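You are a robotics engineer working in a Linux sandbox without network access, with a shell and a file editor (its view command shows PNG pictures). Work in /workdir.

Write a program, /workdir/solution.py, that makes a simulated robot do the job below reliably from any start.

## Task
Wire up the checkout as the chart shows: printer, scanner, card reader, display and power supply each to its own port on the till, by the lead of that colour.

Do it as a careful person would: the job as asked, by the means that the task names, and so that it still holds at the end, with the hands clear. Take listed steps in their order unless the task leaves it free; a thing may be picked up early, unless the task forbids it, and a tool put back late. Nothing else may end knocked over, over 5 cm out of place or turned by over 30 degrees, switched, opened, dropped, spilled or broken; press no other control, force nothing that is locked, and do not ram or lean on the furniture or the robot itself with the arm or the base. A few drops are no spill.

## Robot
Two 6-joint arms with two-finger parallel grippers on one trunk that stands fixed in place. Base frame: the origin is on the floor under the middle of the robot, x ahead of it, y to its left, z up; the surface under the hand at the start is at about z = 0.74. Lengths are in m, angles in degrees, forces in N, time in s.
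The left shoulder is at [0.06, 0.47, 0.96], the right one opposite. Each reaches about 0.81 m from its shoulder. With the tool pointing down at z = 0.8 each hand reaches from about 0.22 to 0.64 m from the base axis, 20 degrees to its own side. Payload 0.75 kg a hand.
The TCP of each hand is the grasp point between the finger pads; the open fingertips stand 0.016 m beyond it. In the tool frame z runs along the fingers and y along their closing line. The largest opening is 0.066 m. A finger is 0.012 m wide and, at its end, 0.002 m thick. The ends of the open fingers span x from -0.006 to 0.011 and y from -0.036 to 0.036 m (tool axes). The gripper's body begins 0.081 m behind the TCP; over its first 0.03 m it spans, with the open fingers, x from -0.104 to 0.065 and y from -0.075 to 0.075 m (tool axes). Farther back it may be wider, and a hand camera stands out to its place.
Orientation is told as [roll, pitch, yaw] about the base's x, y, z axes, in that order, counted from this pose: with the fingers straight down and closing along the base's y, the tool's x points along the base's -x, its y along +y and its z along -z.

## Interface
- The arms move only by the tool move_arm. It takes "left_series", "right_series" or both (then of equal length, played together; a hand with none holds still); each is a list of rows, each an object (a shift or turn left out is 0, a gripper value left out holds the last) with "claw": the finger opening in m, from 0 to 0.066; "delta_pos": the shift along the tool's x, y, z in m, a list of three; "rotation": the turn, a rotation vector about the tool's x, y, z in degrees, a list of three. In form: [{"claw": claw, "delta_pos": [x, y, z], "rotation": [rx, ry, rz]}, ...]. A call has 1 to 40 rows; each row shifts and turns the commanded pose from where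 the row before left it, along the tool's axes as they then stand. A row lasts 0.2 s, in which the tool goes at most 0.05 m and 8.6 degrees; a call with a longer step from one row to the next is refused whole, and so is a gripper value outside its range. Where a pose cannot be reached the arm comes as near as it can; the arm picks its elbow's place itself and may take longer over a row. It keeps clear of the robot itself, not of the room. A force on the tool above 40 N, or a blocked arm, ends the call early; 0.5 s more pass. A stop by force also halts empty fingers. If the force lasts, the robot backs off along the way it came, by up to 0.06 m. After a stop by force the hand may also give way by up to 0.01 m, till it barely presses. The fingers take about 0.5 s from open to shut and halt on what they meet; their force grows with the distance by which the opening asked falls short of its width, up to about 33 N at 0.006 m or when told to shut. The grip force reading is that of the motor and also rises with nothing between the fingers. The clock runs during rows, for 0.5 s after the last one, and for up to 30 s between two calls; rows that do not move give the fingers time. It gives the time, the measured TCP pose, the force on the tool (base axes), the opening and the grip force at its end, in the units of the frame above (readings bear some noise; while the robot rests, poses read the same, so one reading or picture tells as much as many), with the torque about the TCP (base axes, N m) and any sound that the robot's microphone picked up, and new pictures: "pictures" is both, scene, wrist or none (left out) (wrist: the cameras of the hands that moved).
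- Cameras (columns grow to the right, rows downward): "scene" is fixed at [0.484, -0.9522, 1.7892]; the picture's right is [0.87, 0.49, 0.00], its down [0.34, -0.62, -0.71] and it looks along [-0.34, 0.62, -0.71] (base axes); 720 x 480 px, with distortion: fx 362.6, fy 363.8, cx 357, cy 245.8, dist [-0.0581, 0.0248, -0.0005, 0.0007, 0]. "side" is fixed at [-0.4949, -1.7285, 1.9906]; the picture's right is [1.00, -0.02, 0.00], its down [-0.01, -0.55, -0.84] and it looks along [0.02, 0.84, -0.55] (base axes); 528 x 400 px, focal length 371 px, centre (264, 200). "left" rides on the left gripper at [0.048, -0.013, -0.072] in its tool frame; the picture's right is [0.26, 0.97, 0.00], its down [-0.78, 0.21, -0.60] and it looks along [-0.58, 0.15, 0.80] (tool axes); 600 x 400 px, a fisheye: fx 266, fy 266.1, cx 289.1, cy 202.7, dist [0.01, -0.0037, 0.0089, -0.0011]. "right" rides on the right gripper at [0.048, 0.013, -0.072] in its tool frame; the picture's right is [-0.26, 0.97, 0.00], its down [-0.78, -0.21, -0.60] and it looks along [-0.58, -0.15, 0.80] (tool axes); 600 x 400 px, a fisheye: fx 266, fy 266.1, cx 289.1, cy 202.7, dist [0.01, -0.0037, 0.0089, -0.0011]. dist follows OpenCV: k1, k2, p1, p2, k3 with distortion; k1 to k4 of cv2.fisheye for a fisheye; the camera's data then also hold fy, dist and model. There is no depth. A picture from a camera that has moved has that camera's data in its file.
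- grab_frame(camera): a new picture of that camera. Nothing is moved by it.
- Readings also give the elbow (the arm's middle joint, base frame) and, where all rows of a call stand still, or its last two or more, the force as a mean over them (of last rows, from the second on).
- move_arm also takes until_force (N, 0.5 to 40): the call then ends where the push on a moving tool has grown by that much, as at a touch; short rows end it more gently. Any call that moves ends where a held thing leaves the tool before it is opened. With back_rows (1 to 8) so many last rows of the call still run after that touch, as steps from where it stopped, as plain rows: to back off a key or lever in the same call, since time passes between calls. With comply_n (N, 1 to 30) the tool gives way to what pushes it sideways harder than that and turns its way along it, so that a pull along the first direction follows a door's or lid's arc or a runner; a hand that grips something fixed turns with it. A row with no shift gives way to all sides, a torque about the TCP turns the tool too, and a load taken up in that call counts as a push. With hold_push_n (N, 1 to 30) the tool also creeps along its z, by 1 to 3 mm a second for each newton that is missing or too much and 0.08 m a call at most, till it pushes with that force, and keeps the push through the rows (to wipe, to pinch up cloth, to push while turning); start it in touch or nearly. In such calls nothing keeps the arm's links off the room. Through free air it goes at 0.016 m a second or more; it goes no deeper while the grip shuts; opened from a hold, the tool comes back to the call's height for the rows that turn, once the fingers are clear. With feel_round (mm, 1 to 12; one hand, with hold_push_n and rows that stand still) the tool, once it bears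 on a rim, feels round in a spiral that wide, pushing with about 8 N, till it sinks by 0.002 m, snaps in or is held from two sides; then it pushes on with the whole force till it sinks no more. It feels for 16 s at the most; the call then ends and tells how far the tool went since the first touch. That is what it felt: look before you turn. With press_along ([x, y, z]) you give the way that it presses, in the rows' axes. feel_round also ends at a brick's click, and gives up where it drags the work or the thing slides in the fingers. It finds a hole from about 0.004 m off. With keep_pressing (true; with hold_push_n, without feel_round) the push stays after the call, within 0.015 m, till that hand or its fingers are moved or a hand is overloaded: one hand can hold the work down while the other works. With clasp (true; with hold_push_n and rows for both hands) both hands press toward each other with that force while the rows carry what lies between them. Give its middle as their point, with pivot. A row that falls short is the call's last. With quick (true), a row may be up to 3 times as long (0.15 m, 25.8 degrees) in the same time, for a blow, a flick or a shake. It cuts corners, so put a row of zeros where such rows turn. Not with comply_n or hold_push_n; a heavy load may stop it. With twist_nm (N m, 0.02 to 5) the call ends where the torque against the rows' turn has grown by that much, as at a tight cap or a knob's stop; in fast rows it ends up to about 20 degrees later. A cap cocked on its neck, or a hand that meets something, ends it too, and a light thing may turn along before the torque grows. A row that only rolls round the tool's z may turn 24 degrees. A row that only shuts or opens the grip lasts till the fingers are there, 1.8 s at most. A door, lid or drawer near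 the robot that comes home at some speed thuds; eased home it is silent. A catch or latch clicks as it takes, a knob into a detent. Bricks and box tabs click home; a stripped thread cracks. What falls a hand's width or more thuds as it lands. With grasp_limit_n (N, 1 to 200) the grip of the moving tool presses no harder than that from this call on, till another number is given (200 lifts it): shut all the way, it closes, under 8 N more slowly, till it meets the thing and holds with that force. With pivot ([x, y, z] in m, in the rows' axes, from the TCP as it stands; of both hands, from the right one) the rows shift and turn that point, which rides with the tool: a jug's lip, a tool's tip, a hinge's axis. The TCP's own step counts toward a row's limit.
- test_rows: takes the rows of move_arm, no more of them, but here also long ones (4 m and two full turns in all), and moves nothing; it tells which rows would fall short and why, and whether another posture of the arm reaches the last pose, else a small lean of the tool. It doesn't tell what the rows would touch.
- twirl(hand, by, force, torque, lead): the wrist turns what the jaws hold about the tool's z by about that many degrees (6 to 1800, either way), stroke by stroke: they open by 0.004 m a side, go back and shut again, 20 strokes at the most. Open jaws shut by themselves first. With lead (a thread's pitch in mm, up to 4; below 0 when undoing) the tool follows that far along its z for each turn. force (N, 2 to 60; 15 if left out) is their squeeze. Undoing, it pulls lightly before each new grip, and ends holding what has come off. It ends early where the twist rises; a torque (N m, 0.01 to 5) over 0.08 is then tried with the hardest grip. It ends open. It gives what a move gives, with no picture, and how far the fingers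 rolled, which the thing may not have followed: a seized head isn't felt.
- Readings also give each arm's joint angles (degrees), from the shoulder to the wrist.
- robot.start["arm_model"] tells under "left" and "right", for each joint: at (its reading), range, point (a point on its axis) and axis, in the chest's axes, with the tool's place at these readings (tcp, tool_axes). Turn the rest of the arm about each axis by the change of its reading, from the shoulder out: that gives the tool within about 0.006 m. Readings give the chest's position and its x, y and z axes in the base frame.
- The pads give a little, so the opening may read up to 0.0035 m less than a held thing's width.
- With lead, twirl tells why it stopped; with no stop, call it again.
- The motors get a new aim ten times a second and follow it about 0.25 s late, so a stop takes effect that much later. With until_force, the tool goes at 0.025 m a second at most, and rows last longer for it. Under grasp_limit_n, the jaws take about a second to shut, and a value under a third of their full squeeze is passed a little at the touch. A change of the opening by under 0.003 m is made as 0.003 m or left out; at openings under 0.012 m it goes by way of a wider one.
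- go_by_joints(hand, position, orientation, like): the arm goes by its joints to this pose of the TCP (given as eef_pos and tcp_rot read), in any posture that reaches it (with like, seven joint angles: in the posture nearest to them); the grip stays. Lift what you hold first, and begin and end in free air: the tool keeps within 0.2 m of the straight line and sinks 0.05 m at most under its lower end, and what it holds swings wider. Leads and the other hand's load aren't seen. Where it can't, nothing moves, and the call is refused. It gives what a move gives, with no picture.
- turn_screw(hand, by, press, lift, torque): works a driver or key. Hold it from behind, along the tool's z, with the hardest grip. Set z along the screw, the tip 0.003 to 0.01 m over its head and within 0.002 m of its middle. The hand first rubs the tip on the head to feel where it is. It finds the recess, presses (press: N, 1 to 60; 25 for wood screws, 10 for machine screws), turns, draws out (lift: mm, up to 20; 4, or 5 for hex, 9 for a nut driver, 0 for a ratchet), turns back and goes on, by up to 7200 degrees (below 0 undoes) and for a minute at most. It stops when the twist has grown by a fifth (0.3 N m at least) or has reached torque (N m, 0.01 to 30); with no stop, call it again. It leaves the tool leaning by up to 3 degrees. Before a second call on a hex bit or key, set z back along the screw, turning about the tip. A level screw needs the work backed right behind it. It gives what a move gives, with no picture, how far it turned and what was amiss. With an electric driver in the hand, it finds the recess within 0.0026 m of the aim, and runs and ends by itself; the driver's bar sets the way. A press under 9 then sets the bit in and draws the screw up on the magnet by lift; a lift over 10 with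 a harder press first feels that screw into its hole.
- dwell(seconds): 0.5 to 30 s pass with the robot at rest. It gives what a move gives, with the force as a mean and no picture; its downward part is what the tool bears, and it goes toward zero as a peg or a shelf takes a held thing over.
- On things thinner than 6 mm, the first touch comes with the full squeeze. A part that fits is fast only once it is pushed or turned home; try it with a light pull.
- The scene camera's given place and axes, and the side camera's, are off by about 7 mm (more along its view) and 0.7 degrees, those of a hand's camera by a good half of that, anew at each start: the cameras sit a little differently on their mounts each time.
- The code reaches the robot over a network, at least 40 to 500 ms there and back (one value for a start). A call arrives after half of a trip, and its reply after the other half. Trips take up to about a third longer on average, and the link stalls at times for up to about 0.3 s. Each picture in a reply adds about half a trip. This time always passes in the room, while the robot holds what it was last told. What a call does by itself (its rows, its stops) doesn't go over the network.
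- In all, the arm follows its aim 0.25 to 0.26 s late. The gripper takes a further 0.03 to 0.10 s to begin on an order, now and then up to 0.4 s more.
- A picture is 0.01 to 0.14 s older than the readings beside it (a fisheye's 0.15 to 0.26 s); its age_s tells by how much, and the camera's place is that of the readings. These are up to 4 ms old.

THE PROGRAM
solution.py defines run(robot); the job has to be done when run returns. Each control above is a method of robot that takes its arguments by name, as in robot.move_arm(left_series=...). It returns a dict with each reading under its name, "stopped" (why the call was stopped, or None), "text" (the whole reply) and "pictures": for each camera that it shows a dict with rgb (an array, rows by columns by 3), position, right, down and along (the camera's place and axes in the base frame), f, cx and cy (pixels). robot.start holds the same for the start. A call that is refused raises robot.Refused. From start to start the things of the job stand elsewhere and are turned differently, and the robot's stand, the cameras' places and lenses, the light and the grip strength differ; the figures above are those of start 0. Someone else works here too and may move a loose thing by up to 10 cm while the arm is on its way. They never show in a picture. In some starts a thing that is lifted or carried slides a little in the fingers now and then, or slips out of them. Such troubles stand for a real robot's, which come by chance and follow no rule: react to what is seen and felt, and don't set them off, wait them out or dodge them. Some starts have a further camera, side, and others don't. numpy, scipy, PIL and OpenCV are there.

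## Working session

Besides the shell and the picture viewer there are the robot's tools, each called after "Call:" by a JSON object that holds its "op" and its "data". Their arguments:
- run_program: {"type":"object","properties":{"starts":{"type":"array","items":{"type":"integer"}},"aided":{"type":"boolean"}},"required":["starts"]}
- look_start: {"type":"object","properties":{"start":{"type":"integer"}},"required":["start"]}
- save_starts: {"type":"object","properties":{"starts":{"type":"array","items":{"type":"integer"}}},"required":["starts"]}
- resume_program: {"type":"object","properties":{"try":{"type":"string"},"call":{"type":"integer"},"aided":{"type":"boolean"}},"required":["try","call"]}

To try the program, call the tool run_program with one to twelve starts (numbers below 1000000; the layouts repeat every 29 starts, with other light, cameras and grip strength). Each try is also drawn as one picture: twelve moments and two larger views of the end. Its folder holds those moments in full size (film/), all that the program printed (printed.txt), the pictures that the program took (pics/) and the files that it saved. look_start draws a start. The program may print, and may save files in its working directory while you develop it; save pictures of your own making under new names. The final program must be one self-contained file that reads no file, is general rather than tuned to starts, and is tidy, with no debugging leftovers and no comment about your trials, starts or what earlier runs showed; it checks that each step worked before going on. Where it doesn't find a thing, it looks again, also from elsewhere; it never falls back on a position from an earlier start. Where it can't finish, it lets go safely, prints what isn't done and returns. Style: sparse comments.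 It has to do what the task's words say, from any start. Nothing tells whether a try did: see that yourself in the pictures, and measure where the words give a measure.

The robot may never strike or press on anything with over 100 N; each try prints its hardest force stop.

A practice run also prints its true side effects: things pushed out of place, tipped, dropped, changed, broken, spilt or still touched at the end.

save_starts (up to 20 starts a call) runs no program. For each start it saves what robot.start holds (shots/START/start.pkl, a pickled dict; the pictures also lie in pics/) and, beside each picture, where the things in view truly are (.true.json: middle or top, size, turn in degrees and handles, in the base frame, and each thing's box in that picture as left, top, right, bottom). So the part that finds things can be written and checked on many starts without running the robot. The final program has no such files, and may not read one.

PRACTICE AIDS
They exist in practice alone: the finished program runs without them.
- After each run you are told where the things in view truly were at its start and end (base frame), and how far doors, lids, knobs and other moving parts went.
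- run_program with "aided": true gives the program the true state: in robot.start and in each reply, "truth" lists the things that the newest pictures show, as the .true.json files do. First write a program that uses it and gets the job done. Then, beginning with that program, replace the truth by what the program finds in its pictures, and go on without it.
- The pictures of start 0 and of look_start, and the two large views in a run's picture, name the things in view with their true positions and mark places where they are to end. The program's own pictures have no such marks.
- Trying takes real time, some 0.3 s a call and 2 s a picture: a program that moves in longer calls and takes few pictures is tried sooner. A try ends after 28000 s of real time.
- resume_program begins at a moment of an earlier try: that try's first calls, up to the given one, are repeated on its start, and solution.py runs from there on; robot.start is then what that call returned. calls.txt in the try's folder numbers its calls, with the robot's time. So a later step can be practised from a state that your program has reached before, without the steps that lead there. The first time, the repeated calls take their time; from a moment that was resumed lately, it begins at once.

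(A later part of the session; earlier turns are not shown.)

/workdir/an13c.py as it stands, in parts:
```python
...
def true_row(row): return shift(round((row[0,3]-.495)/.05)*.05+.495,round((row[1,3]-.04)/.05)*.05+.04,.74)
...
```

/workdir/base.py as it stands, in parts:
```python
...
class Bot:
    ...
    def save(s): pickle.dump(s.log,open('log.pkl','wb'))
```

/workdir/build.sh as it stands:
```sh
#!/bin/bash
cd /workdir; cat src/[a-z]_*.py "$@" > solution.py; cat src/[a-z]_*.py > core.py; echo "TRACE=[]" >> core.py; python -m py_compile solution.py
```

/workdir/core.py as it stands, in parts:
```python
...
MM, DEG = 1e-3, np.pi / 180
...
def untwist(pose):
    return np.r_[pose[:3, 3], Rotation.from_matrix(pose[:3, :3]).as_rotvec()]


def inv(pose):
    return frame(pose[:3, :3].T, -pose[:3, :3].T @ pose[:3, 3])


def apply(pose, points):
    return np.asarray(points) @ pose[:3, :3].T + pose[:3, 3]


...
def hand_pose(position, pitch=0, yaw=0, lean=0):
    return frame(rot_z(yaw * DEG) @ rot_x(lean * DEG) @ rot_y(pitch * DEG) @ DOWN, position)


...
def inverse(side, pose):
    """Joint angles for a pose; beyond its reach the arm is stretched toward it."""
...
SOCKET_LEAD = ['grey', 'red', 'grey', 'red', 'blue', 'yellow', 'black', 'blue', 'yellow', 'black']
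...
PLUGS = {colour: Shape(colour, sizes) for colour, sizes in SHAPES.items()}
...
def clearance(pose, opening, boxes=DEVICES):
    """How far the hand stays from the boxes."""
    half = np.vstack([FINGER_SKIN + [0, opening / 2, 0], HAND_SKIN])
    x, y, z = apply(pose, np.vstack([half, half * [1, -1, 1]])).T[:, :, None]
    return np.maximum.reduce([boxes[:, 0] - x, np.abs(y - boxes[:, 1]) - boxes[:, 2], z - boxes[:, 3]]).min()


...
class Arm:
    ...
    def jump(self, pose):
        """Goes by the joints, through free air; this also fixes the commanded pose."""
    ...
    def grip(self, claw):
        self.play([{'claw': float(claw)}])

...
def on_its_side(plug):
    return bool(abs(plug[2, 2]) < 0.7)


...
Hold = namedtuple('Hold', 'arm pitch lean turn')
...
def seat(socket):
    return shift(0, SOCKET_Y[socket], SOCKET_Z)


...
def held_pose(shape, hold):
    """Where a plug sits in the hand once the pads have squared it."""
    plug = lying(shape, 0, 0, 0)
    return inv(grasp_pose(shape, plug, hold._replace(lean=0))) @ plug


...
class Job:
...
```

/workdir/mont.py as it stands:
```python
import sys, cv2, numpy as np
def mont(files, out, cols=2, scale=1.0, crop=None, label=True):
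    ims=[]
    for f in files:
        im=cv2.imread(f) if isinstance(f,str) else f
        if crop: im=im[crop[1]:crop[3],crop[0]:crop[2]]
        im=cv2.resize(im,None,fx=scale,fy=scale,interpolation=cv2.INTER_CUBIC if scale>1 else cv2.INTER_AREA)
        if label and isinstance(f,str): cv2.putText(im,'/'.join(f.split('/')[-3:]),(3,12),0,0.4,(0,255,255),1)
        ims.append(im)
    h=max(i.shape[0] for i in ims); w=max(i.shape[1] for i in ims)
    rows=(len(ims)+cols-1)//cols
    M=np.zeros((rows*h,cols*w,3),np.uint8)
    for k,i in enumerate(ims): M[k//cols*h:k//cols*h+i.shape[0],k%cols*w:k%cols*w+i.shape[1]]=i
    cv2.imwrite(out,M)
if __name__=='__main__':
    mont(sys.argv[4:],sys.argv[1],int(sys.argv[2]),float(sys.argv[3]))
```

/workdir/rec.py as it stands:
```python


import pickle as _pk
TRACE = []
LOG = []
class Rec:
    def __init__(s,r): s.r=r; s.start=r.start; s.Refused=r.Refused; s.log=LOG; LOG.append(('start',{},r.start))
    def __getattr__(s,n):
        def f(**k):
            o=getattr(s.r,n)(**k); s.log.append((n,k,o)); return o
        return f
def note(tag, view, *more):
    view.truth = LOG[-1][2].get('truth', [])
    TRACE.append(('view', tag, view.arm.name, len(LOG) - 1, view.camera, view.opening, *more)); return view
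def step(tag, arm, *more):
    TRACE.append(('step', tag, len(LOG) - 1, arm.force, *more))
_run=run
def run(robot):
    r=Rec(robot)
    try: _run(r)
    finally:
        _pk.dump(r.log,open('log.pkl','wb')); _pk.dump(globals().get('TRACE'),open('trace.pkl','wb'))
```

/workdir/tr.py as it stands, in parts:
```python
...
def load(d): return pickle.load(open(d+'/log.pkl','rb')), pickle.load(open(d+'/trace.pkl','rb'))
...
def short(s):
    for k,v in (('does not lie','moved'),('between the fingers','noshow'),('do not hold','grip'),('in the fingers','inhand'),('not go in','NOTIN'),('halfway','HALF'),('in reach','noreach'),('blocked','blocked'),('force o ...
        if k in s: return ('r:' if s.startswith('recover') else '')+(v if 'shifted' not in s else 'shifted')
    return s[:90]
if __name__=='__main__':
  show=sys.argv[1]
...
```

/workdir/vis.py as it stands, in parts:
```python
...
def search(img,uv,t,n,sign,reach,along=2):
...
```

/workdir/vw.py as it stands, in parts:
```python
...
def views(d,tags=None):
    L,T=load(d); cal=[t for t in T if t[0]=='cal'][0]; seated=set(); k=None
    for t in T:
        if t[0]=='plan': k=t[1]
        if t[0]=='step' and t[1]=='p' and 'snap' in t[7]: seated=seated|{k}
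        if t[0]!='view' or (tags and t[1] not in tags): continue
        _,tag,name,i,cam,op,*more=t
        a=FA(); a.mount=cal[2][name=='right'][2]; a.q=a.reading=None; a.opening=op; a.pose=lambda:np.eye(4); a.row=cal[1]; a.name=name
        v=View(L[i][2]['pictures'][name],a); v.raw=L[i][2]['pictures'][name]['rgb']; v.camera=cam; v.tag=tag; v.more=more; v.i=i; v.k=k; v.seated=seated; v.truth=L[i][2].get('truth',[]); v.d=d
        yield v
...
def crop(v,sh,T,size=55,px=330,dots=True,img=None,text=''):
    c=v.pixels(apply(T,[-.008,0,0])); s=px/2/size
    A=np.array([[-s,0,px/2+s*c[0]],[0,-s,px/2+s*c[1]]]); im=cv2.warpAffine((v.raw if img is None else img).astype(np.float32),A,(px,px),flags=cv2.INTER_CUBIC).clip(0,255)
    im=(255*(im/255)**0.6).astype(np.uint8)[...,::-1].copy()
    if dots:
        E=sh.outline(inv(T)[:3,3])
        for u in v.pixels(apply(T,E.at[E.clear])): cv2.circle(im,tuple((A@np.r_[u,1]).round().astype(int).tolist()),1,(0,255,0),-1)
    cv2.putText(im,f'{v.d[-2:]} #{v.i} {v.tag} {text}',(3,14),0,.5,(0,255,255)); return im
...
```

```bash
cd /workdir && cat > g4.py <<'E'
from core import *
import pickle
np.set_printoptions(precision=1,suppress=True,linewidth=250)
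class R: pass
r=R(); r.start=pickle.load(open('shots/0/start.pkl','rb')); job=Job(r); a=job.arms[1]
for k in range(10):
    sh=PLUGS[SOCKET_LEAD[k]]
    print(k,[round(1000*clearance(seat(k)@inv(held_pose(sh,Hold(a,p,0,0))),2*sh.half_width)) for p in (-15,-20,-25,-30,-35,-40)])
E
python g4.py; python tr.py vgch runs/014_start43:170:330 runs/014_start43:805:865 runs/014_start44:560:750 runs/014_start52:50:370 runs/014_start49:535:625 | cut -c1-330
```

```text
0 [7, 10, 11, 11, 11, 11]
1 [8, 10, 11, 11, 11, 11]
2 [8, 10, 11, 11, 11, 11]
3 [8, 10, 11, 11, 11, 11]
4 [8, 10, 10, 11, 11, 11]
5 [8, 10, 10, 11, 11, 11]
6 [8, 10, 10, 10, 11, 11]
7 [-5, -5, -2, 9, 11, 11]
8 [-25, -14, -2, 9, 11, 11]
9 [-15, -14, -3, 9, 11, 11]

===== runs/014_start43 [490.1  43.9 737.4] [0] OK 
#179 rel0 r(-25, -10, 0) -0.2 (-170,-269,-103)->[-188.9 -134.6]-60 c0.78 g[-2.4 -0.3 -0.7] 
#195 rel0 l(-35, 0, 0) -0.1 (-199,-227,-102)->[-100.   -99.5]-90 c0.88 g[-0.6  2.2  0.4] 
#211 0 l(-20, 0, 0) 0.2 (-89,-155,-83) c0.93 g[-14.1   2.4 -22.9] o-17.1 grip 
#227 0 l(-20, 10, 0) 0.2 (-89,-157,-84) c0.73 g[-1.7  0.7 -2.8] H27/41 A[-0.7  0.  -0.1]59/59 H23/41 A[-0.1  0.   0. ]48/50 force x#271 o-17.1 grip 
#298 rel0 l(-25, 20, 0) -1.0 (-23,339,-16)->[-100.   377.8]-90 c0.46 g[-0.9  0.3  0.1]C o-8.2 grip 
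#315 tug0 l(-12, 0, 0) 0.8 (-86,351,30)->[-179.2   30.5]30 g[ 1.3  0.7 -0.6] o-2.0 o-2.0 
#327 rel9 l(-25, 0, 0) -0.1 (-44,132,-7)->[-117.5  -30. ]-0 c0.86 g[-0.3  0.7  0.3] 
===== runs/014_start43 [490.1  43.9 737.4] [0] 
#809 3 l(-20, -20, 0) 0.1 (-29,447,83) c0.95 g[-1.1  6.3 -1.2]C o-17.2 grip 
#823 3 l(-20, -20, 0) 0.2 (-25,443,79) c1.00 g[-0.   2.6 -1.3] o-17.2 grip 
#837 3 l(-20, -20, 0) 0.2 (-20,441,76) c0.96 g[-0.2  0.8  0. ] o-17.2 grip 
#851 tug3 l(-12, 0, 0) 1.5 (-20,430,-108)->[-100.   269.1]-90 g[ 0.9 -0.8 -9. ]C o-4.4 grip 
#863 3 l(-25, -20, 0) 0.4 (-12,435,72) 
===== runs/014_start44 [494.3  43.4 737.8] [1] 
#565 7 r(-25, 0, 0) 0.6 (-202,67,66) c0.89 g[-3.2  0.1 -3.3]C o0.7 o0.7 H29/44 shifted 
#589 7 r(-25, 0, 0) 0.2 (-237,83,58) c0.91 g[ -8.2   2.2 -12.5]C o-15.0 grip 
#608 7 r(-25, 0, 0) 0.5 (-237,83,58) c0.94 g[ -6.1   0.9 -13.4]C o-15.0 grip 
#626 tug7 l(-12, 0, 0) 1.2 (-252,55,-137)->[-199.5 -120.8]-60 g[ -1.7   0.5 -12. ]C o-4.4 grip 
#642 7 r(-25, 0, 0) 0.8 (-233,75,57) c0.91 g[ -6.1   0.5 -13.6]C o-15.0 grip 
#660 7 r(-25, 0, 0) 0.6 (-233,75,57) c0.96 g[ -9.    1.8 -12.6]C o-15.0 grip 
#678 4 l(-25, 0, 0) 0.3 (-233,75,57) c0.98 g[ -9.1   2.4 -14.9] o-15.0 grip 
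#696 4 l(-25, 0, 0) 0.3 (-233,75,57) c0.98 g[ -7.2   0.4 -17. ] o-15.0 grip 
#714 4 l(-25, 0, 0) 0.5 (-233,75,57) c0.94 g[ -8.    2.2 -15.9] o-15.0 grip 
#732 tug4 r(-12, 0, 0) 1.3 (-184,-153,0)->[-159.5    0.8]60 g[ 1.3 -0.6 -0.9] o-2.7 o-2.7 
#749 tug4 l(-12, 0, 0) 1.6 (-146,7,64)->[-179.2   90.5]30 g[-1.  -0.5 -1.5]C o-1.9 o-1.9 
===== runs/014_start52 [491.6  32.4 736.3] [0] 
#56 rel2 r(-25, 0, 0) -0.0 (-52,-467,-74)->[-128.9  -74.6]-60 c0.57 g[-0.9 -1.4 -0.3] 
#78 2 l(-25, 0, 0) 1.0 (-190,-99,-97) c0.55 g[-0.3  0.4 -1.1] o0.9 o0.9 o0.7 H28/42 A[ 0.2 -0.   0.3]106/106 H32/48 A[-0.2  0.  -0.2]122/123 x#125 o-17.1 grip 
#147 2 l(-20, 0, 0) 0.7 (-76,51,-42) c0.48 g[ 0.8  0.1 -0.2]C o-8.1 grip 
#164 2 l(-20, 0, 0) 1.1 (-73,53,-41) c0.59 g[ 1.  -0.3 -0.3]C H37/50 A[-0.4  0.1  0.4]77/79 H25/50 A[ 0.7  0.1 -0.2]78/79 x#218 o-8.3 grip 
#236 tug2 r(-12, 0, 0) 1.4 (-92,-168,-82)->[-199.1    0. ]-0 g[-1.7 -1.8 -0.4] o-2.0 o-2.0 
#255 tug2 r(-12, 0, 0) 1.3 (-137,-27,160)->[-199.1  -90. ]-0 g[-2.4 -1.1 -9.6]C o-4.4 grip 
#271 0 l(-15, 0, 0) 0.7 (-111,65,-17) c0.57 g[-0.4  0.9 -1.2]C o-8.3 grip 
#287 0 l(-15, 0, 0) 0.9 (-108,72,-15) c0.60 g[-0.9 -0.6 -2.4]C o-8.3 grip 
#303 0 l(-15, 0, 0) 1.0 (-112,80,-21) c0.50 g[-0.1 -0.6 -1. ]C o-8.3 grip 
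#319 tug0 l(-12, 0, 180) 1.1 (-116,78,149)->[-160.5  149.2]-120 g[ -7.4   3.8 -10.5]C o-4.4 grip 
#333 0 l(-15, 0, 0) 1.0 (-114,62,-24) c0.59 g[ 1.2  0.7 -0.5] o-8.3 grip 
#349 0 l(-15, 0, 0) 0.8 (-112,67,-21) c0.53 g[-0.  -1.3 -0.2] o-8.3 grip 
#370 9 r(-15, -20, 0) -0.1 (-30,54,90) 
===== runs/014_start49 [488.9  36.2 737.6] [1] 
#540 2 l(-15, 0, 0) 0.7 (-247,24,-83) c0.68 g[ -2.6   0.4 -11.9] o-17.1 grip 
#555 2 l(-15, 0, 0) 0.8 (-246,22,-82) c0.80 g[ -0.8   0.3 -10. ] o-17.1 grip 
#569 2 l(-15, 0, 0) 0.9 (-247,22,-82) c0.72 g[  0.    2.7 -11. ] o-17.1 grip 
#583 tug2 r(-12, 0, 0) 1.5 (-252,60,97)->[-120.     0.9]90 g[  1.    1.2 -10.4]C o-4.4 grip 
#596 2 l(-15, 0, 0) 0.9 (-249,21,-84) c0.80 g[ -0.   -1.8 -11. ] o-17.1 grip 
#611 2 l(-15, 0, 0) 0.9 (-249,20,-85) c0.63 g[ -2.5   1.4 -12.4] o-17.1 grip 
#625 7 r(-25, 0, 0) 1.0 (-140,-68,92) 
```

```bash
cd /workdir && cat > tx.py <<'E'
import pickle,sys,numpy as np
d=sys.argv[1]; L=pickle.load(open(d+'/log.pkl','rb'))
for i in sys.argv[2:]:
    n,k,o=L[int(i)]; arm='left' if 'left_series' in k else 'right'
    t=[l for l in o['text'].split('\n') if not l.startswith(('left','right','chest','head','time','truth'))]
    print(i,n,len(k.get(arm+'_series',[])),o['time_s'],arm,o[arm+'_eef_pos'],o[arm+'_tcp_rot'],o[arm+'_wrist_force'],o[arm+'_joint angles'],o[arm+'_opening'],' '.join(t)[:400])
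E
python tx.py runs/014_start49 544 545 546 547 548; python tx.py runs/014_start43 215 216 217 218 219 ; python tx.py runs/014_start43 828 829 830 831
```

```text
544 move_arm 1 816.8 left [0.2452, 0.0756, 0.7836] [1.9, -14.7, -86.4] [0.5, -0.6, 0.2] [63.0, 26.6, 0.0, 111.9, 8.7, 27.5, -30.5] 0.0386 stops so far: 1, the hardest at 40 N
545 move_arm 1 818.0 left [0.2453, 0.0756, 0.7836] [1.9, -14.7, -86.4] [0.2, 0.7, 1.1] [63.0, 26.6, 0.0, 111.9, 8.6, 27.5, -30.4] 0.0289 stops so far: 1, the hardest at 40 N
546 move_arm 6 819.1 left [0.2449, 0.0771, 0.7697] [1.8, -14.2, -86.3] [-0.9, 2.2, 1.1] [63.0, 28.6, 0.0, 111.9, 8.9, 26.1, -30.6] 0.0289 stops so far: 1, the hardest at 40 N
547 move_arm 1 820.1 left [0.2451, 0.0766, 0.7697] [1.8, -14.3, -86.3] [-1.0, 1.9, 2.2] [63.0, 28.6, 0.0, 111.8, 8.9, 26.0, -30.6] 0.0 stops so far: 1, the hardest at 40 N
548 move_arm 2 821.2 left [0.2455, 0.0795, 0.7736] [2.0, -13.4, -86.3] [0.5, -1.5, -2.5] [63.0, 28.0, 0.0, 111.8, 7.4, 27.2, -29.2] 0.0 stops so far: 1, the hardest at 40 N
215 move_arm 1 337.9 left [0.4042, -0.1076, 0.7999] [-0.2, -23.2, -81.1] [1.2, -1.6, 1.0] [56.4, 69.3, 0.0, 25.9, 10.7, 64.2, -27.7] 0.0389 stops so far: 1, the hardest at 40 N
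216 move_arm 1 339.1 left [0.4037, -0.107, 0.7979] [-0.3, -23.0, -81.0] [1.8, -1.4, 0.5] [56.4, 69.3, 0.0, 26.1, 10.7, 64.0, -27.7] 0.0289 stops so far: 1, the hardest at 40 N
217 move_arm 7 340.6 left [0.4057, -0.1105, 0.7913] [0.0, -24.3, -80.6] [-3.0, 3.8, 2.8] [56.4, 69.5, 0.0, 27.3, 11.1, 61.3, -27.8] 0.0289 stops so far: 1, the hardest at 40 N
218 move_arm 1 341.6 left [0.405, -0.1095, 0.7881] [-0.1, -24.1, -80.5] [-2.0, 2.3, 3.9] [56.4, 69.6, 0.0, 27.8, 11.1, 61.0, -27.8] 0.0 stops so far: 1, the hardest at 40 N
219 move_arm 2 342.6 left [0.403, -0.1064, 0.7803] [-0.5, -23.3, -80.3] [0.5, -0.5, -2.7] [56.4, 69.6, 0.0, 29.1, 11.1, 60.6, -27.7] 0.0 stops so far: 1, the hardest at 40 N
828 move_arm 6 1278.6 left [0.4549, 0.4656, 0.7627] [-22.1, -15.6, 89.5] [-2.2, 1.5, -0.7] [9.5, 25.4, 0.0, 126.5, -67.4, 19.3, 158.9] 0.029 stops so far: 2, the hardest at 55 N
829 move_arm 1 1279.6 left [0.4577, 0.4652, 0.7661] [-22.7, -15.5, 89.8] [-2.4, 0.6, 2.4] [9.5, 25.0, 0.0, 126.3, -67.4, 19.3, 159.0] 0.0 stops so far: 2, the hardest at 55 N
830 move_arm 2 1280.7 left [0.4568, 0.4653, 0.7661] [-22.4, -15.4, 89.7] [-0.4, 0.1, 1.3] [9.4, 24.9, 0.0, 126.3, -66.1, 19.3, 157.6] 0.0 stops so far: 2, the hardest at 55 N
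831 move_arm 1 1281.7 left [0.4567, 0.4657, 0.7667] [-22.5, -15.5, 89.8] [1.1, 0.0, -1.3] [9.4, 24.8, 0.0, 126.3, -66.0, 19.4, 157.6] 0.01 stops so far: 2, the hardest at 55 N
```

View /workdir/start0/pics/000_side.png

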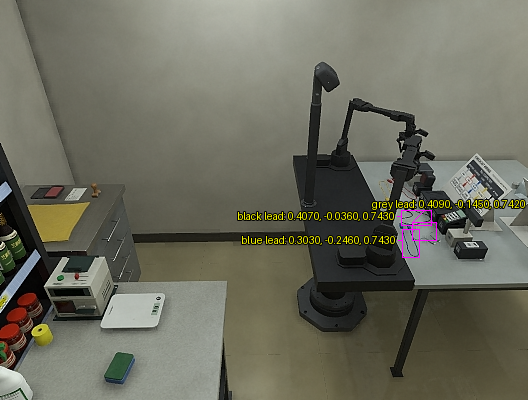

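```bash
cd /workdir && sed -i "s/if t\[0\]=='step' and t\[1\]=='p' and 'snap' in t\[7\]: seated=seated|{k}/if t[0]=='seated': seated=seated|{t[1]}/" vw.py && cat > pk.py <<'E'
from an13c import *
from tr import short
def episodes(d):
    L,T=load(d); E=[]
    for t in T:
        if t[0]=='plan': E.append(dict(plan=t,views={},out=None,g=None,o=[]))
        if not E: continue
        e=E[-1]
        if t[0]=='view' and e['out'] is None: e['views'].setdefault(t[1],t[3])
        if t[0]=='grasp': e['g']=t[1]
        if t[0]=='opening': e['o'].append((t[1]-t[2])*1000)
        if t[0]=='trouble' and e['out'] is None: e['out']=short(t[2])
        if t[0]=='seated': e['out']='OK'
    return E
def nearest(v,c,p):
    tr=[(np.linalg.norm((inv(true_row(v.arm.row))@np.r_[x['centre'],1])[:2]-apply(p,[-.015,0,0])[:2]),x) for x in v.truth if x['name']==c+' plug']
    return min(tr,key=lambda t:t[0]) if tr else (1,None)
if __name__=='__main__':
    want=sys.argv[1].split(','); ims=[]
    for d in sorted(sum((glob.glob(a) for a in sys.argv[2:]),[])):
        V={v.i:v for v in views(d,['hover','close'])}; last=None
        for e in episodes(d):
            p=e['plan']; c=SOCKET_LEAD[p[1]]; out=e['out']
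            if out=='grip': out='griptug' if p[6]=='cable' else 'grip' if len(e['o'])<=2 else 'lost'
            if out not in want or (out=='grip' and abs(e['g'][2])>5) : continue
            if last is not None and np.linalg.norm((last-p[5])[:2,3])<.02: continue
            last=p[5]; v=V.get(e['views'].get('close',e['views'].get('hover')))
            if v is None: continue
            pose=v.more[1]; T=inv(v.camera)@pose; dist,x=nearest(v,c,pose)
            im=crop(v,PLUGS[c],T,0.045*266/np.linalg.norm(T[:3,3]),190,dots=p[6]!='cable',text='')
            cv2.putText(im,f"{out} {e['o'][0] if e['o'] else 0:.0f} l{p[2][1]} {'S' if on_its_side(pose) else ''} z{e['g'][2] if e['g'] is not None else 0:.0f}",(3,170),0,.45,(0,0,255))
            if x: cv2.putText(im,f"d{dist*1000:.0f} z{(x['foot_top_z'][0]-.74)*1000:.0f}-{(x['foot_top_z'][1]-.74)*1000:.0f} t{x['tilt']}",(3,185),0,.45,(0,0,255))
            ims.append(im)
    print(len(ims)); mont(ims[:48],'v/a.png',8)
E
python pk.py grip,moved,noshow 'runs/014*'
```

```text
32
```

View /workdir/v/a.png

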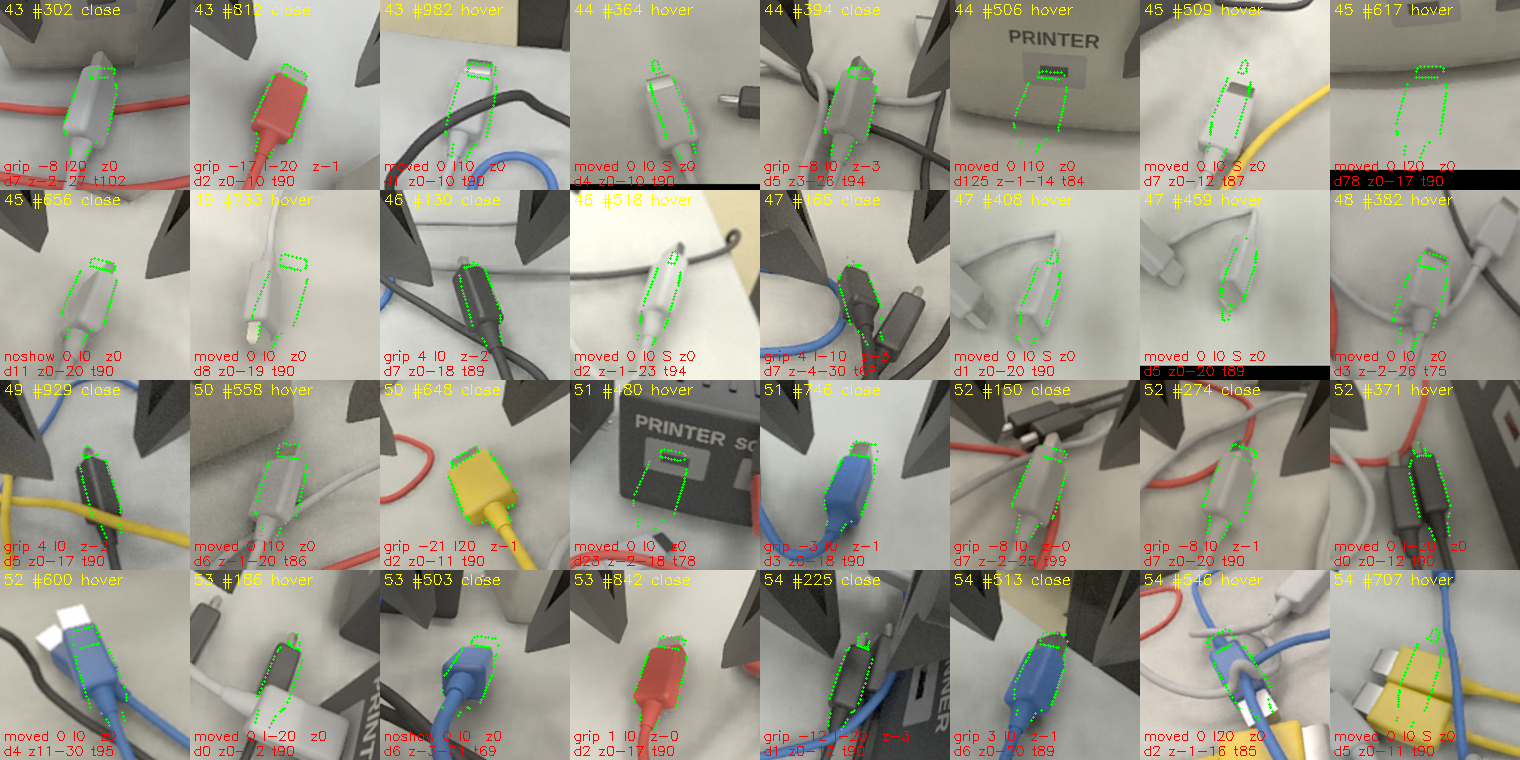

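```bash
cd /workdir && cat > rl.py <<'E'
from pk import *
def roll_of(x):
    w,h,l=x['size']; ext=x['foot_top_z'][1]-x['foot_top_z'][0]; t=x['tilt']*DEG
    return (ext-l*abs(np.cos(t)))/np.sin(t)*1000
if __name__=='__main__':
  for d in sorted(sum((glob.glob(a) for a in sys.argv[1:]),[])):
    L,T=load(d); row=true_row([t for t in T if t[0]=='cal'][0][1]); out={c:'' for c in PLUGS}
    for e in episodes(d):
        p=e['plan']; c=SOCKET_LEAD[p[1]]; i=e['views'].get('hover')
        if i is None: continue
        tr=[(np.linalg.norm((inv(row)@np.r_[x['centre'],1])[:2]-p[5][:2,3]),x) for x in L[i][2]['truth'] if x['name']==c+' plug' and x['centre'][2]<.775]
        kind='t' if p[6]=='cable' else 'r' if p[7] is not None else str(p[1])
        if tr:
            x=min(tr,key=lambda t:t[0])[1]; s=f"{roll_of(x):.0f}"
        else: s='?'
        res={'OK':'!',None:'','shifted':'s','grip':'g','moved':'m'}.get(e['out'],'x')
        out[c]+=f' {s}:{kind}{res}'
    print(d[-2:],' |'.join(f' {c[:3]}{out[c]}' for c in ('grey','red','blue','yellow')))
E
python rl.py 'runs/014*'; python - <<'E'
import pickle
L=pickle.load(open('/workdir/runs/014_start52/log.pkl','rb'))
print([x for x in L[274][2]['truth'] if 'grey' in x['name']])
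E
```

```text
43  gre 10:r 15:2g 14:2! 10:r 9:r 10:0g 10:0g 19:rg 19:t 10:tg 10:0m | red 10:1! 10:3g 10:3g 10:3g 10:tg 10:3g 11:3! | blu 13:7s 12:7s 15:7! 13:4! | yel 11:5! 11:r 11:r 11:8s 12:8s 10:8s 11:t
44  gre 10:r 10:rm 10:r 20:0g 10:0g 19:t 10:2m 10:2! | red 10:1! 10:3! | blu 13:7s 13:7g 13:7g 13:tg 13:7g 13:7g 13:4g 13:4g 13:4g 13:t 13:tx | yel 11:5! 11:r 10:8s 16:8s
45  gre 10:r 19:0g 17:r 9:rm 9:0g 10:t 17:2m 17:r 20:2x 20:2g 10:tg 19:2m | red 10:1! 10:3! | blu 13:7s 13:7! 16:4! | yel 11:5!
46  gre 10:r 10:r 10:2! 21:rm 21:0g 20:0g 19:t 19:tg 18:0s | red 10:1! 10:3! | blu 13:7s 14:7s 14:7s 15:t 13:t 13:tg 13:4! | yel 11:5! 11:r 14:8s 11:8s 11:8s 11:t 11:t
47  gre 10:r 10:r 15:0s 16:0s 20:rm 20:tg 19:rm 19:rm 19:rm 19:tg 19:rm 19:rm | red 10:1! 10:3! | blu 13:7x 13:7s 13:7s 13:t 13:tg 12:7s 13:4! | yel 11:5!
48  gre 10:rg 10:rg 10:r 10:r 16:0m 16:tg 16:2m 16:2m 16:2m 16:tg 14:2! | red 10:1! 10:3! | blu 13:7s 13:7s 13:7s 13:t 13:t 15:t 14:4s 17:4! | yel 11:5! 11:r 13:8!
49  gre 10:r 10:0! 10:2g 10:2g 10:2g 10:tg 10:2g 10:2g | red 10:1! 10:3! | blu 13:7s 13:7! 13:4! | yel 11:5! 11:8s 13:8s 13:8s 14:t 19:t 16:tg
50  gre 10:r 10:r 10:2! 10:t 9:0s 18:0g 18:0m 18:t 20:t | red 10:1! 10:3! | blu 13:7s 14:7! 13:4! | yel 11:5! 11:8g 11:r 10:8s 11:8s 10:t 10:t
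51  gre 10:r 10:r 10:0! 10:2g 10:2m 10:t 10:2g 14:tg 10:2! | red 10:1! 10:3! | blu 13:7s 13:7s 16:7! 18:4g 18:4g 18:4g 18:t 19:t 19:tg | yel 11:5! 11:8s 17:8x
52  gre 10:r 16:2g 20:2g 20:2g 10:t 11:tg 20:0g 20:0g 20:0g 19:tg 20:0g 20:0g | red | blu 13:7s 13:7s 13:7m 13:tg 13:7m 13:7m 13:4m 13:4m | yel
53  gre 10:r 10:2! 10:0! | red 10:rg 10:r 17:1g 17:1g 17:tx 9:1! | blu 13:7s 13:7! 15:4x 16:4x 16:4x 16:tg 16:4g 17:4x | yel 11:5g 11:5! 30:t 12:tg 30:tg 30:tg 20:tg 20:t
54  gre 10:r 10:2! 10:r 10:0! | red | blu 13:rg 19:rg 12:7m 12:t 18:tg 13:7s 13:r 13:4! | yel 11:rm 11:5g 11:5m 11:t 11:t 11:t 12:8s 22:rx
[{'name': 'grey lead', 'centre': [0.36, 0.087, 0.746], 'corners': [[0.419, 0.038, 0.744], [0.433, 0.073, 0.746], [0.333, 0.155, 0.754], [0.287, 0.053, 0.742]], 'top_z': 0.754}, {'name': 'grey plug', 'centre': [0.367, 0.11, 0.75], 'size': [0.017, 0.01, 0.049], 'yaw': -109.0, 'tilt': 90, 'foot_top_z': [0.74, 0.76]}, {'name': 'grey plug', 'centre': [0.351, 0.015, 0.746], 'size': [0.017, 0.01, 0.049], 'yaw': -112.0, 'tilt': 89, 'foot_top_z': [0.74, 0.752]}]
```

```bash
cd /workdir && cat > x6.py <<'E'


def run(robot):
    job = Job(robot); arm = job.arms[0]; arm.row = np.eye(4)
    job.arms[1].row = np.eye(4)
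    job.arms[1].jump(hand_pose((0.3, -0.4, 0.98)))
    arm.jump(hand_pose((0.33, 0.3, 0.9)))
    def rows_for(poses):
        rows, c = [], arm.command
        for p in poses:
            s = untwist(inv(c) @ p); c = p
            rows.append({'delta_pos': s[:3].tolist(), 'rotation': (s[3:] / DEG).tolist()})
        return rows
    for claw in (0.066, 0.028):
        arm.grip(claw)
        for y in (0.1, 0.25):
            for pitch, lean in ((0, 0), (-25, 0), (-25, 15), (-25, -15), (15, 0)):
                for yaw in (-135, -90, -45, 0, 45, 90) if y == 0.1 or lean == 0 and claw < 0.03 else ():
                    xs = np.arange(0.34, 0.195, -0.005)
                    poses = [hand_pose((0.35, y, 0.85), pitch, yaw, lean)] + [hand_pose((x, y, 0.76), pitch, yaw, lean) for x in xs]
                    r = robot.test_rows(left_series=rows_for(poses))
                    TRACE.append(('probe', claw, y, pitch, lean, yaw, r))
    for yaw in (-90, -45, 0, 45):
        for x in (0.3, 0.4):
            poses = [hand_pose((x, y, 0.76), -25, yaw) for y in np.arange(0.1, -0.25, -0.01)]
            TRACE.append(('far', x, yaw, robot.test_rows(left_series=rows_for(poses))))
E
./build.sh x6.py rec.py
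```

```text
(no output)
```

Call:
{"op": "run_program", "data": {"starts": [43], "aided": true}}

```text
start 43: the program ran to its end; ended at 15 s after 90 calls; force stops 0; side effects: none; picture: runs/015_start43/film.png
truly, at the start (base frame, m): grey lead middle [0.31, -0.154, 0.746]; grey plug middle [0.281, -0.291, 0.745], turned 169.0 degrees; grey plug middle [0.33, -0.285, 0.746], turned 173.0 degrees; red lead middle [0.441, 0.336, 0.742]; red plug middle [0.425, 0.472, 0.745], turned -3.0 degrees; red plug middle [0.465, 0.471, 0.745], turned -4.0 degrees; blue lead middle [0.312, -0.176, 0.743]; blue plug middle [0.248, -0.06, 0.746], turned 12.0 degrees; blue plug middle [0.291, -0.034, 0.746], turned 11.0 degrees; yellow lead middle [0.339, 0.2, 0.742]; yellow plug middle [0.268, 0.082, 0.745], turned 154.0 degrees; yellow plug middle [0.306, 0.069, 0.745], turned 153.0 degrees; black lead middle [0.37, -0.041, 0.744]; black plug middle [0.402, 0.09, 0.746], turned -21.0 degrees; black plug middle [0.441, 0.078, 0.746], turned -20.0 degrees
truly, at the end (base frame, m): grey lead middle [0.31, -0.154, 0.746]; grey plug middle [0.281, -0.291, 0.745], turned 169.0 degrees; grey plug middle [0.33, -0.285, 0.746], turned 173.0 degrees; red lead middle [0.441, 0.336, 0.742]; red plug middle [0.425, 0.472, 0.745], turned -3.0 degrees; red plug middle [0.465, 0.471, 0.745], turned -4.0 degrees; blue lead middle [0.312, -0.176, 0.743]; blue plug middle [0.248, -0.06, 0.746], turned 12.0 degrees; blue plug middle [0.291, -0.034, 0.746], turned 11.0 degrees; yellow lead middle [0.339, 0.2, 0.742]; yellow plug middle [0.268, 0.082, 0.745], turned 154.0 degrees; yellow plug middle [0.306, 0.069, 0.745], turned 153.0 degrees; black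 lead middle [0.37, -0.041, 0.744]; black plug middle [0.402, 0.09, 0.746], turned -21.0 degrees; black plug middle [0.441, 0.078, 0.746], turned -20.0 degrees
```

```bash
cd /workdir && python - <<'E'
import pickle
T=pickle.load(open('runs/015_start43/trace.pkl','rb'))
print(len(T)); print(T[1][:6],T[1][6].keys()); print(T[1][6]['text'][:1500]); print(T[-1][3]['text'][:900])
E
```

```text
86
('probe', 0.066, 0.1, 0, 0, -90) dict_keys(['stopped', 'text', 'left hand would fall short', 'truth', 'pictures'])
left hand would fall short: row 20, 21, 22, 23, 24, 25, 26, 27, 28, 29, 30, 31 (row 20: the arm would meet the robot's body; short by 0.003 m and 0.0 degrees; no clear posture reaches the last pose from here)
left hand would fall short: row 11, 12, 13, 14, 15, 16, 17, 18, 19, 20, 21, 22, 23, 24, 25, 26, 27, 28, 29, 30, 31, 32, 33, 34, 35 (row 11: joint 2 at its end (1 is at the shoulder); short by 0.005 m and 0.0 degrees; no clear posture reaches the last pose from here)
```

```bash
cd /workdir && cat > g5.py <<'E'
from core import *
import pickle,re
T=pickle.load(open('runs/015_start43/trace.pkl','rb'))
xs=np.arange(0.34, 0.195, -0.005); D=[]; last=None
for t in T:
    if t[0]=='probe':
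        m=re.search(r'\(row (\d+): ([^;]*);',t[6]['text']); x=xs[int(m[1])-2] if m and int(m[1])>1 else None
        if t[1:5]!=last: print('\n',t[1:5],end=' '); last=t[1:5]
        print(f"{t[5]}:{x and round(x*1000)}{'' if m and 'body' in m[2] else '('+(m[2][:14] if m else '')+')'}",end=' ')
        if m and 'body' in m[2] and x: D.append((t[1],hand_pose((x+.004,t[2],.76),t[3],t[5],t[4])))
    else:
        m=re.search(r'\(row (\d+): ([^;]*);',t[3]['text']); y=0.1-0.01*(int(m[1])-1)
        print('\nfar',t[1:3],round(y,2),m[2][:30],(inverse(1,hand_pose((t[1],y+.005,.76),-25,t[2]))/DEG).round(),end='')
pickle.dump(D,open('plate.pkl','wb'))
E
python g5.py; python - <<'E'
import json,numpy as np,cv2
from PIL import Image
im=Image.open('/workdir/start0/pics/000_side.png').crop((270,130,440,310)).resize((850,900),Image.LANCZOS); im=Image.fromarray((255*(np.array(im)/255)**.55).astype('uint8')); im.save('/workdir/v/a.png')
E
```

```text
 (0.066, 0.1, 0, 0) -135:235 -90:250 -45:235 0:230 45:235 90:250 
 (0.066, 0.1, -25, 0) -135:215 -90:250 -45:260 0:265 45:260 90:250 
 (0.066, 0.1, -25, 15) -135:225 -90:270 -45:280 0:265 45:240 90:225 
 (0.066, 0.1, -25, -15) -135:205 -90:225 -45:240 0:265 45:275 90:270 
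 (0.066, 0.1, 15, 0) -135:275 -90:250 -45:225 0:None() 45:225 90:250 
 (0.028, 0.1, 0, 0) -135:235 -90:250 -45:235 0:230 45:235 90:250 
 (0.028, 0.1, -25, 0) -135:215 -90:250 -45:260 0:265 45:260 90:250 
 (0.028, 0.1, -25, 15) -135:225 -90:270 -45:280 0:265 45:240 90:225 
 (0.028, 0.1, -25, -15) -135:195 -90:225 -45:240 0:265 45:275 90:270 
 (0.028, 0.1, 15, 0) -135:275 -90:250 -45:220 0:None() 45:220 90:250 
 (0.028, 0.25, 0, 0) -135:235 -90:250 -45:235 0:230 45:235 90:250 
 (0.028, 0.25, -25, 0) -135:215 -90:250 -45:340(the arm can't ) 0:265 45:260 90:250 
 (0.028, 0.25, 15, 0) -135:275 -90:250 -45:220 0:None() 45:220 90:250 
far (0.3, -90) -0.17 joint 2 at its end (1 is at th [ 66.  73.  26.  11.  58. -28.]
far (0.4, -90) -0.11 joint 2 at its end (1 is at th [ 55.  71.  31.  16.  58. -41.]
far (0.3, -45) -0.16 joint 2 at its end (1 is at th [ 72.  69.  34. -14.  55.  33.]
far (0.4, -45) -0.12 joint 2 at its end (1 is at th [62. 70. 32. -9. 54. 21.]
far (0.3, 0) -0.11 joint 2 at its end (1 is at th [ 75.  70.  32. -25.  72.  81.]
far (0.4, 0) -0.08 joint 2 at its end (1 is at th [ 65.  74.  24. -24.  72.  70.]
far (0.3, 45) -0.05 joint 2 at its end (1 is at th [ 73.  75.  23. -22.  94. 118.]
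far (0.4, 45) 0.0 joint 2 at its end (1 is at th [ 62.  70.  33. -24.  85. 111.]
```

View /workdir/v/a.png

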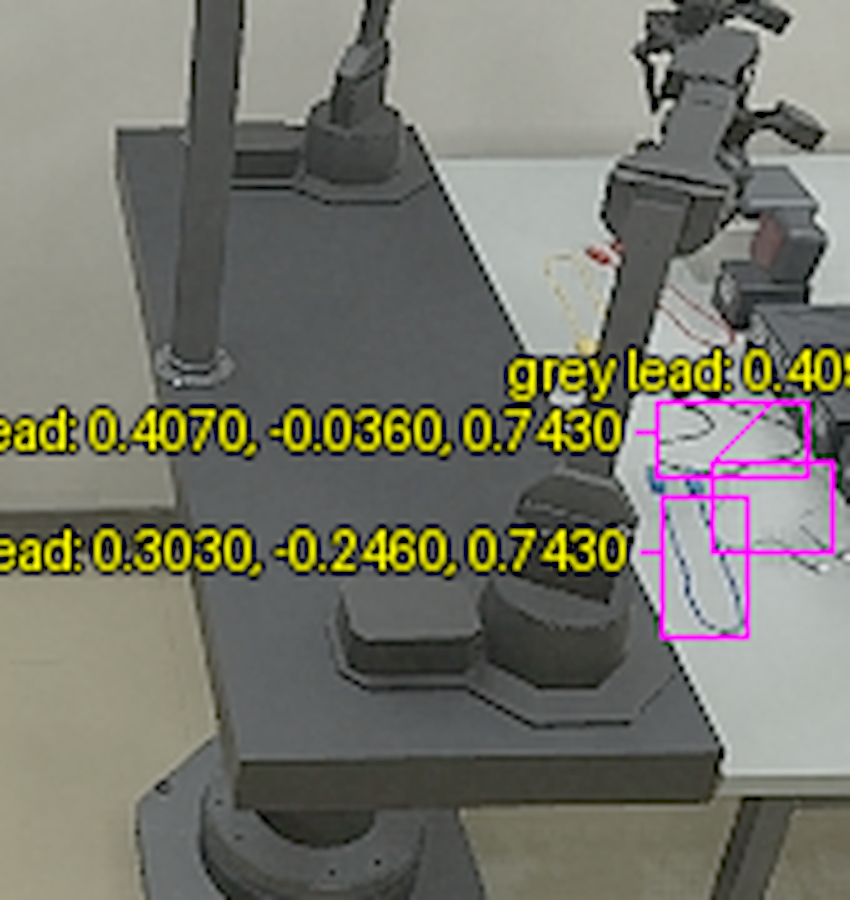

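```bash
cd /workdir && cat > g6.py <<'E'
from core import *
import pickle
np.set_printoptions(precision=1,suppress=True,linewidth=250)
D=[p for c,p in pickle.load(open('plate.pkl','rb')) if c<.03]
def gaps(v,pts):
    out=[]
    for p in D:
        P=apply(p,np.vstack([pts,pts*[1,-1,1]])*MM)/MM; out.append(np.maximum(P[:,0]-v[0],P[:,2]-v[1]).min())
    return np.array(out)
def pts(v): return np.vstack([np.linspace((v[2],v[3],v[4]),(v[2],v[3],v[4]-30),4),np.linspace((v[5],v[3],v[4]),(v[5],v[3],v[4]-30),4),np.linspace((-104,v[6],-81),(v[5],v[6],-81),8),[(65,30,-65)]])
from scipy.optimize import differential_evolution
r=differential_evolution(lambda v:np.sum(gaps(v,pts(v))**2),[(160,220),(800,880),(0,40),(40,80),(-95,-50),(-70,0),(0,50)],seed=0,maxiter=60,tol=1e-3)
print(r.x,gaps(r.x,pts(r.x)))
E
python g6.py
```

```text
[178.5 824.2  15.5  75.9 -62.   -9.1  20.8] [  0.4  -0.3  -2.1   0.8  -2.1  -0.3  -0.4  -0.3   0.4   4.2   0.4  -0.3   0.4   0.5   2.2   4.2 -10.3   3.4   6.3   3.4 -10.3   4.2  -2.8   0.5   0.   -0.3  -0.2  -0.2  -0.3   0.4  -0.3  -2.1   0.8  -2.1  -0.3  -0.4  -0.3   4.2   0.4  -0.3   0.
  -0.3  -0.2  -0.2  -0.3]
```

```bash
cd /workdir && ls && ls src && wc -l src/*.py
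```

```text
__pycache__
aid.py
an11.py
an13.py
an13b.py
an13c.py
an9.py
arm1.py
arm2.py
arm3.py
arm4.py
arm5.py
ba.py
ba2.py
ba3.pkl
ba3.py
ba_views.pkl
base.py
bias.py
build.sh
bx.py
cal_finger.py
cal_mask.py
core.py
e1.py
e2.py
ev.pkl
ev.py
ev2.py
ev3.py
evv.py
g1.py
g2.py
g3.py
g4.py
g5.py
g6.py
geo.py
hv.py
hv2.py
k1.py
k2.py
k3.py
kin.py
lag1.py
lag2.py
lag3.py
lay.py
lk.py
mont.py
mos.py
mounts.pkl
pics
pk.py
pl1.py
pl2.py
pl3.py
plate.pkl
plot.py
poses.pkl
rc.py
rec.py
rl.py
row.py
rowS.npy
runs
s1.py
s2.py
s3.py
sba.py
sba2.py
shots
solution.py
src
src_v1
src_v2
start0
t1.py
tp.py
tr.py
ts.py
tune.py
tx.py
v
vis.py
vw.py
x1.py
x2.py
x3.py
x4.py
x5.py
x6.py
xlib.py
a_geom.py
b_view.py
c_row.py
c_zplug.py
d_arm.py
d_find.py
e_plan.py
f_job.py
  150 src/a_geom.py
  124 src/b_view.py
  126 src/c_row.py
  152 src/c_zplug.py
  217 src/d_arm.py
  159 src/d_find.py
  142 src/e_plan.py
  425 src/f_job.py
 1495 total
```

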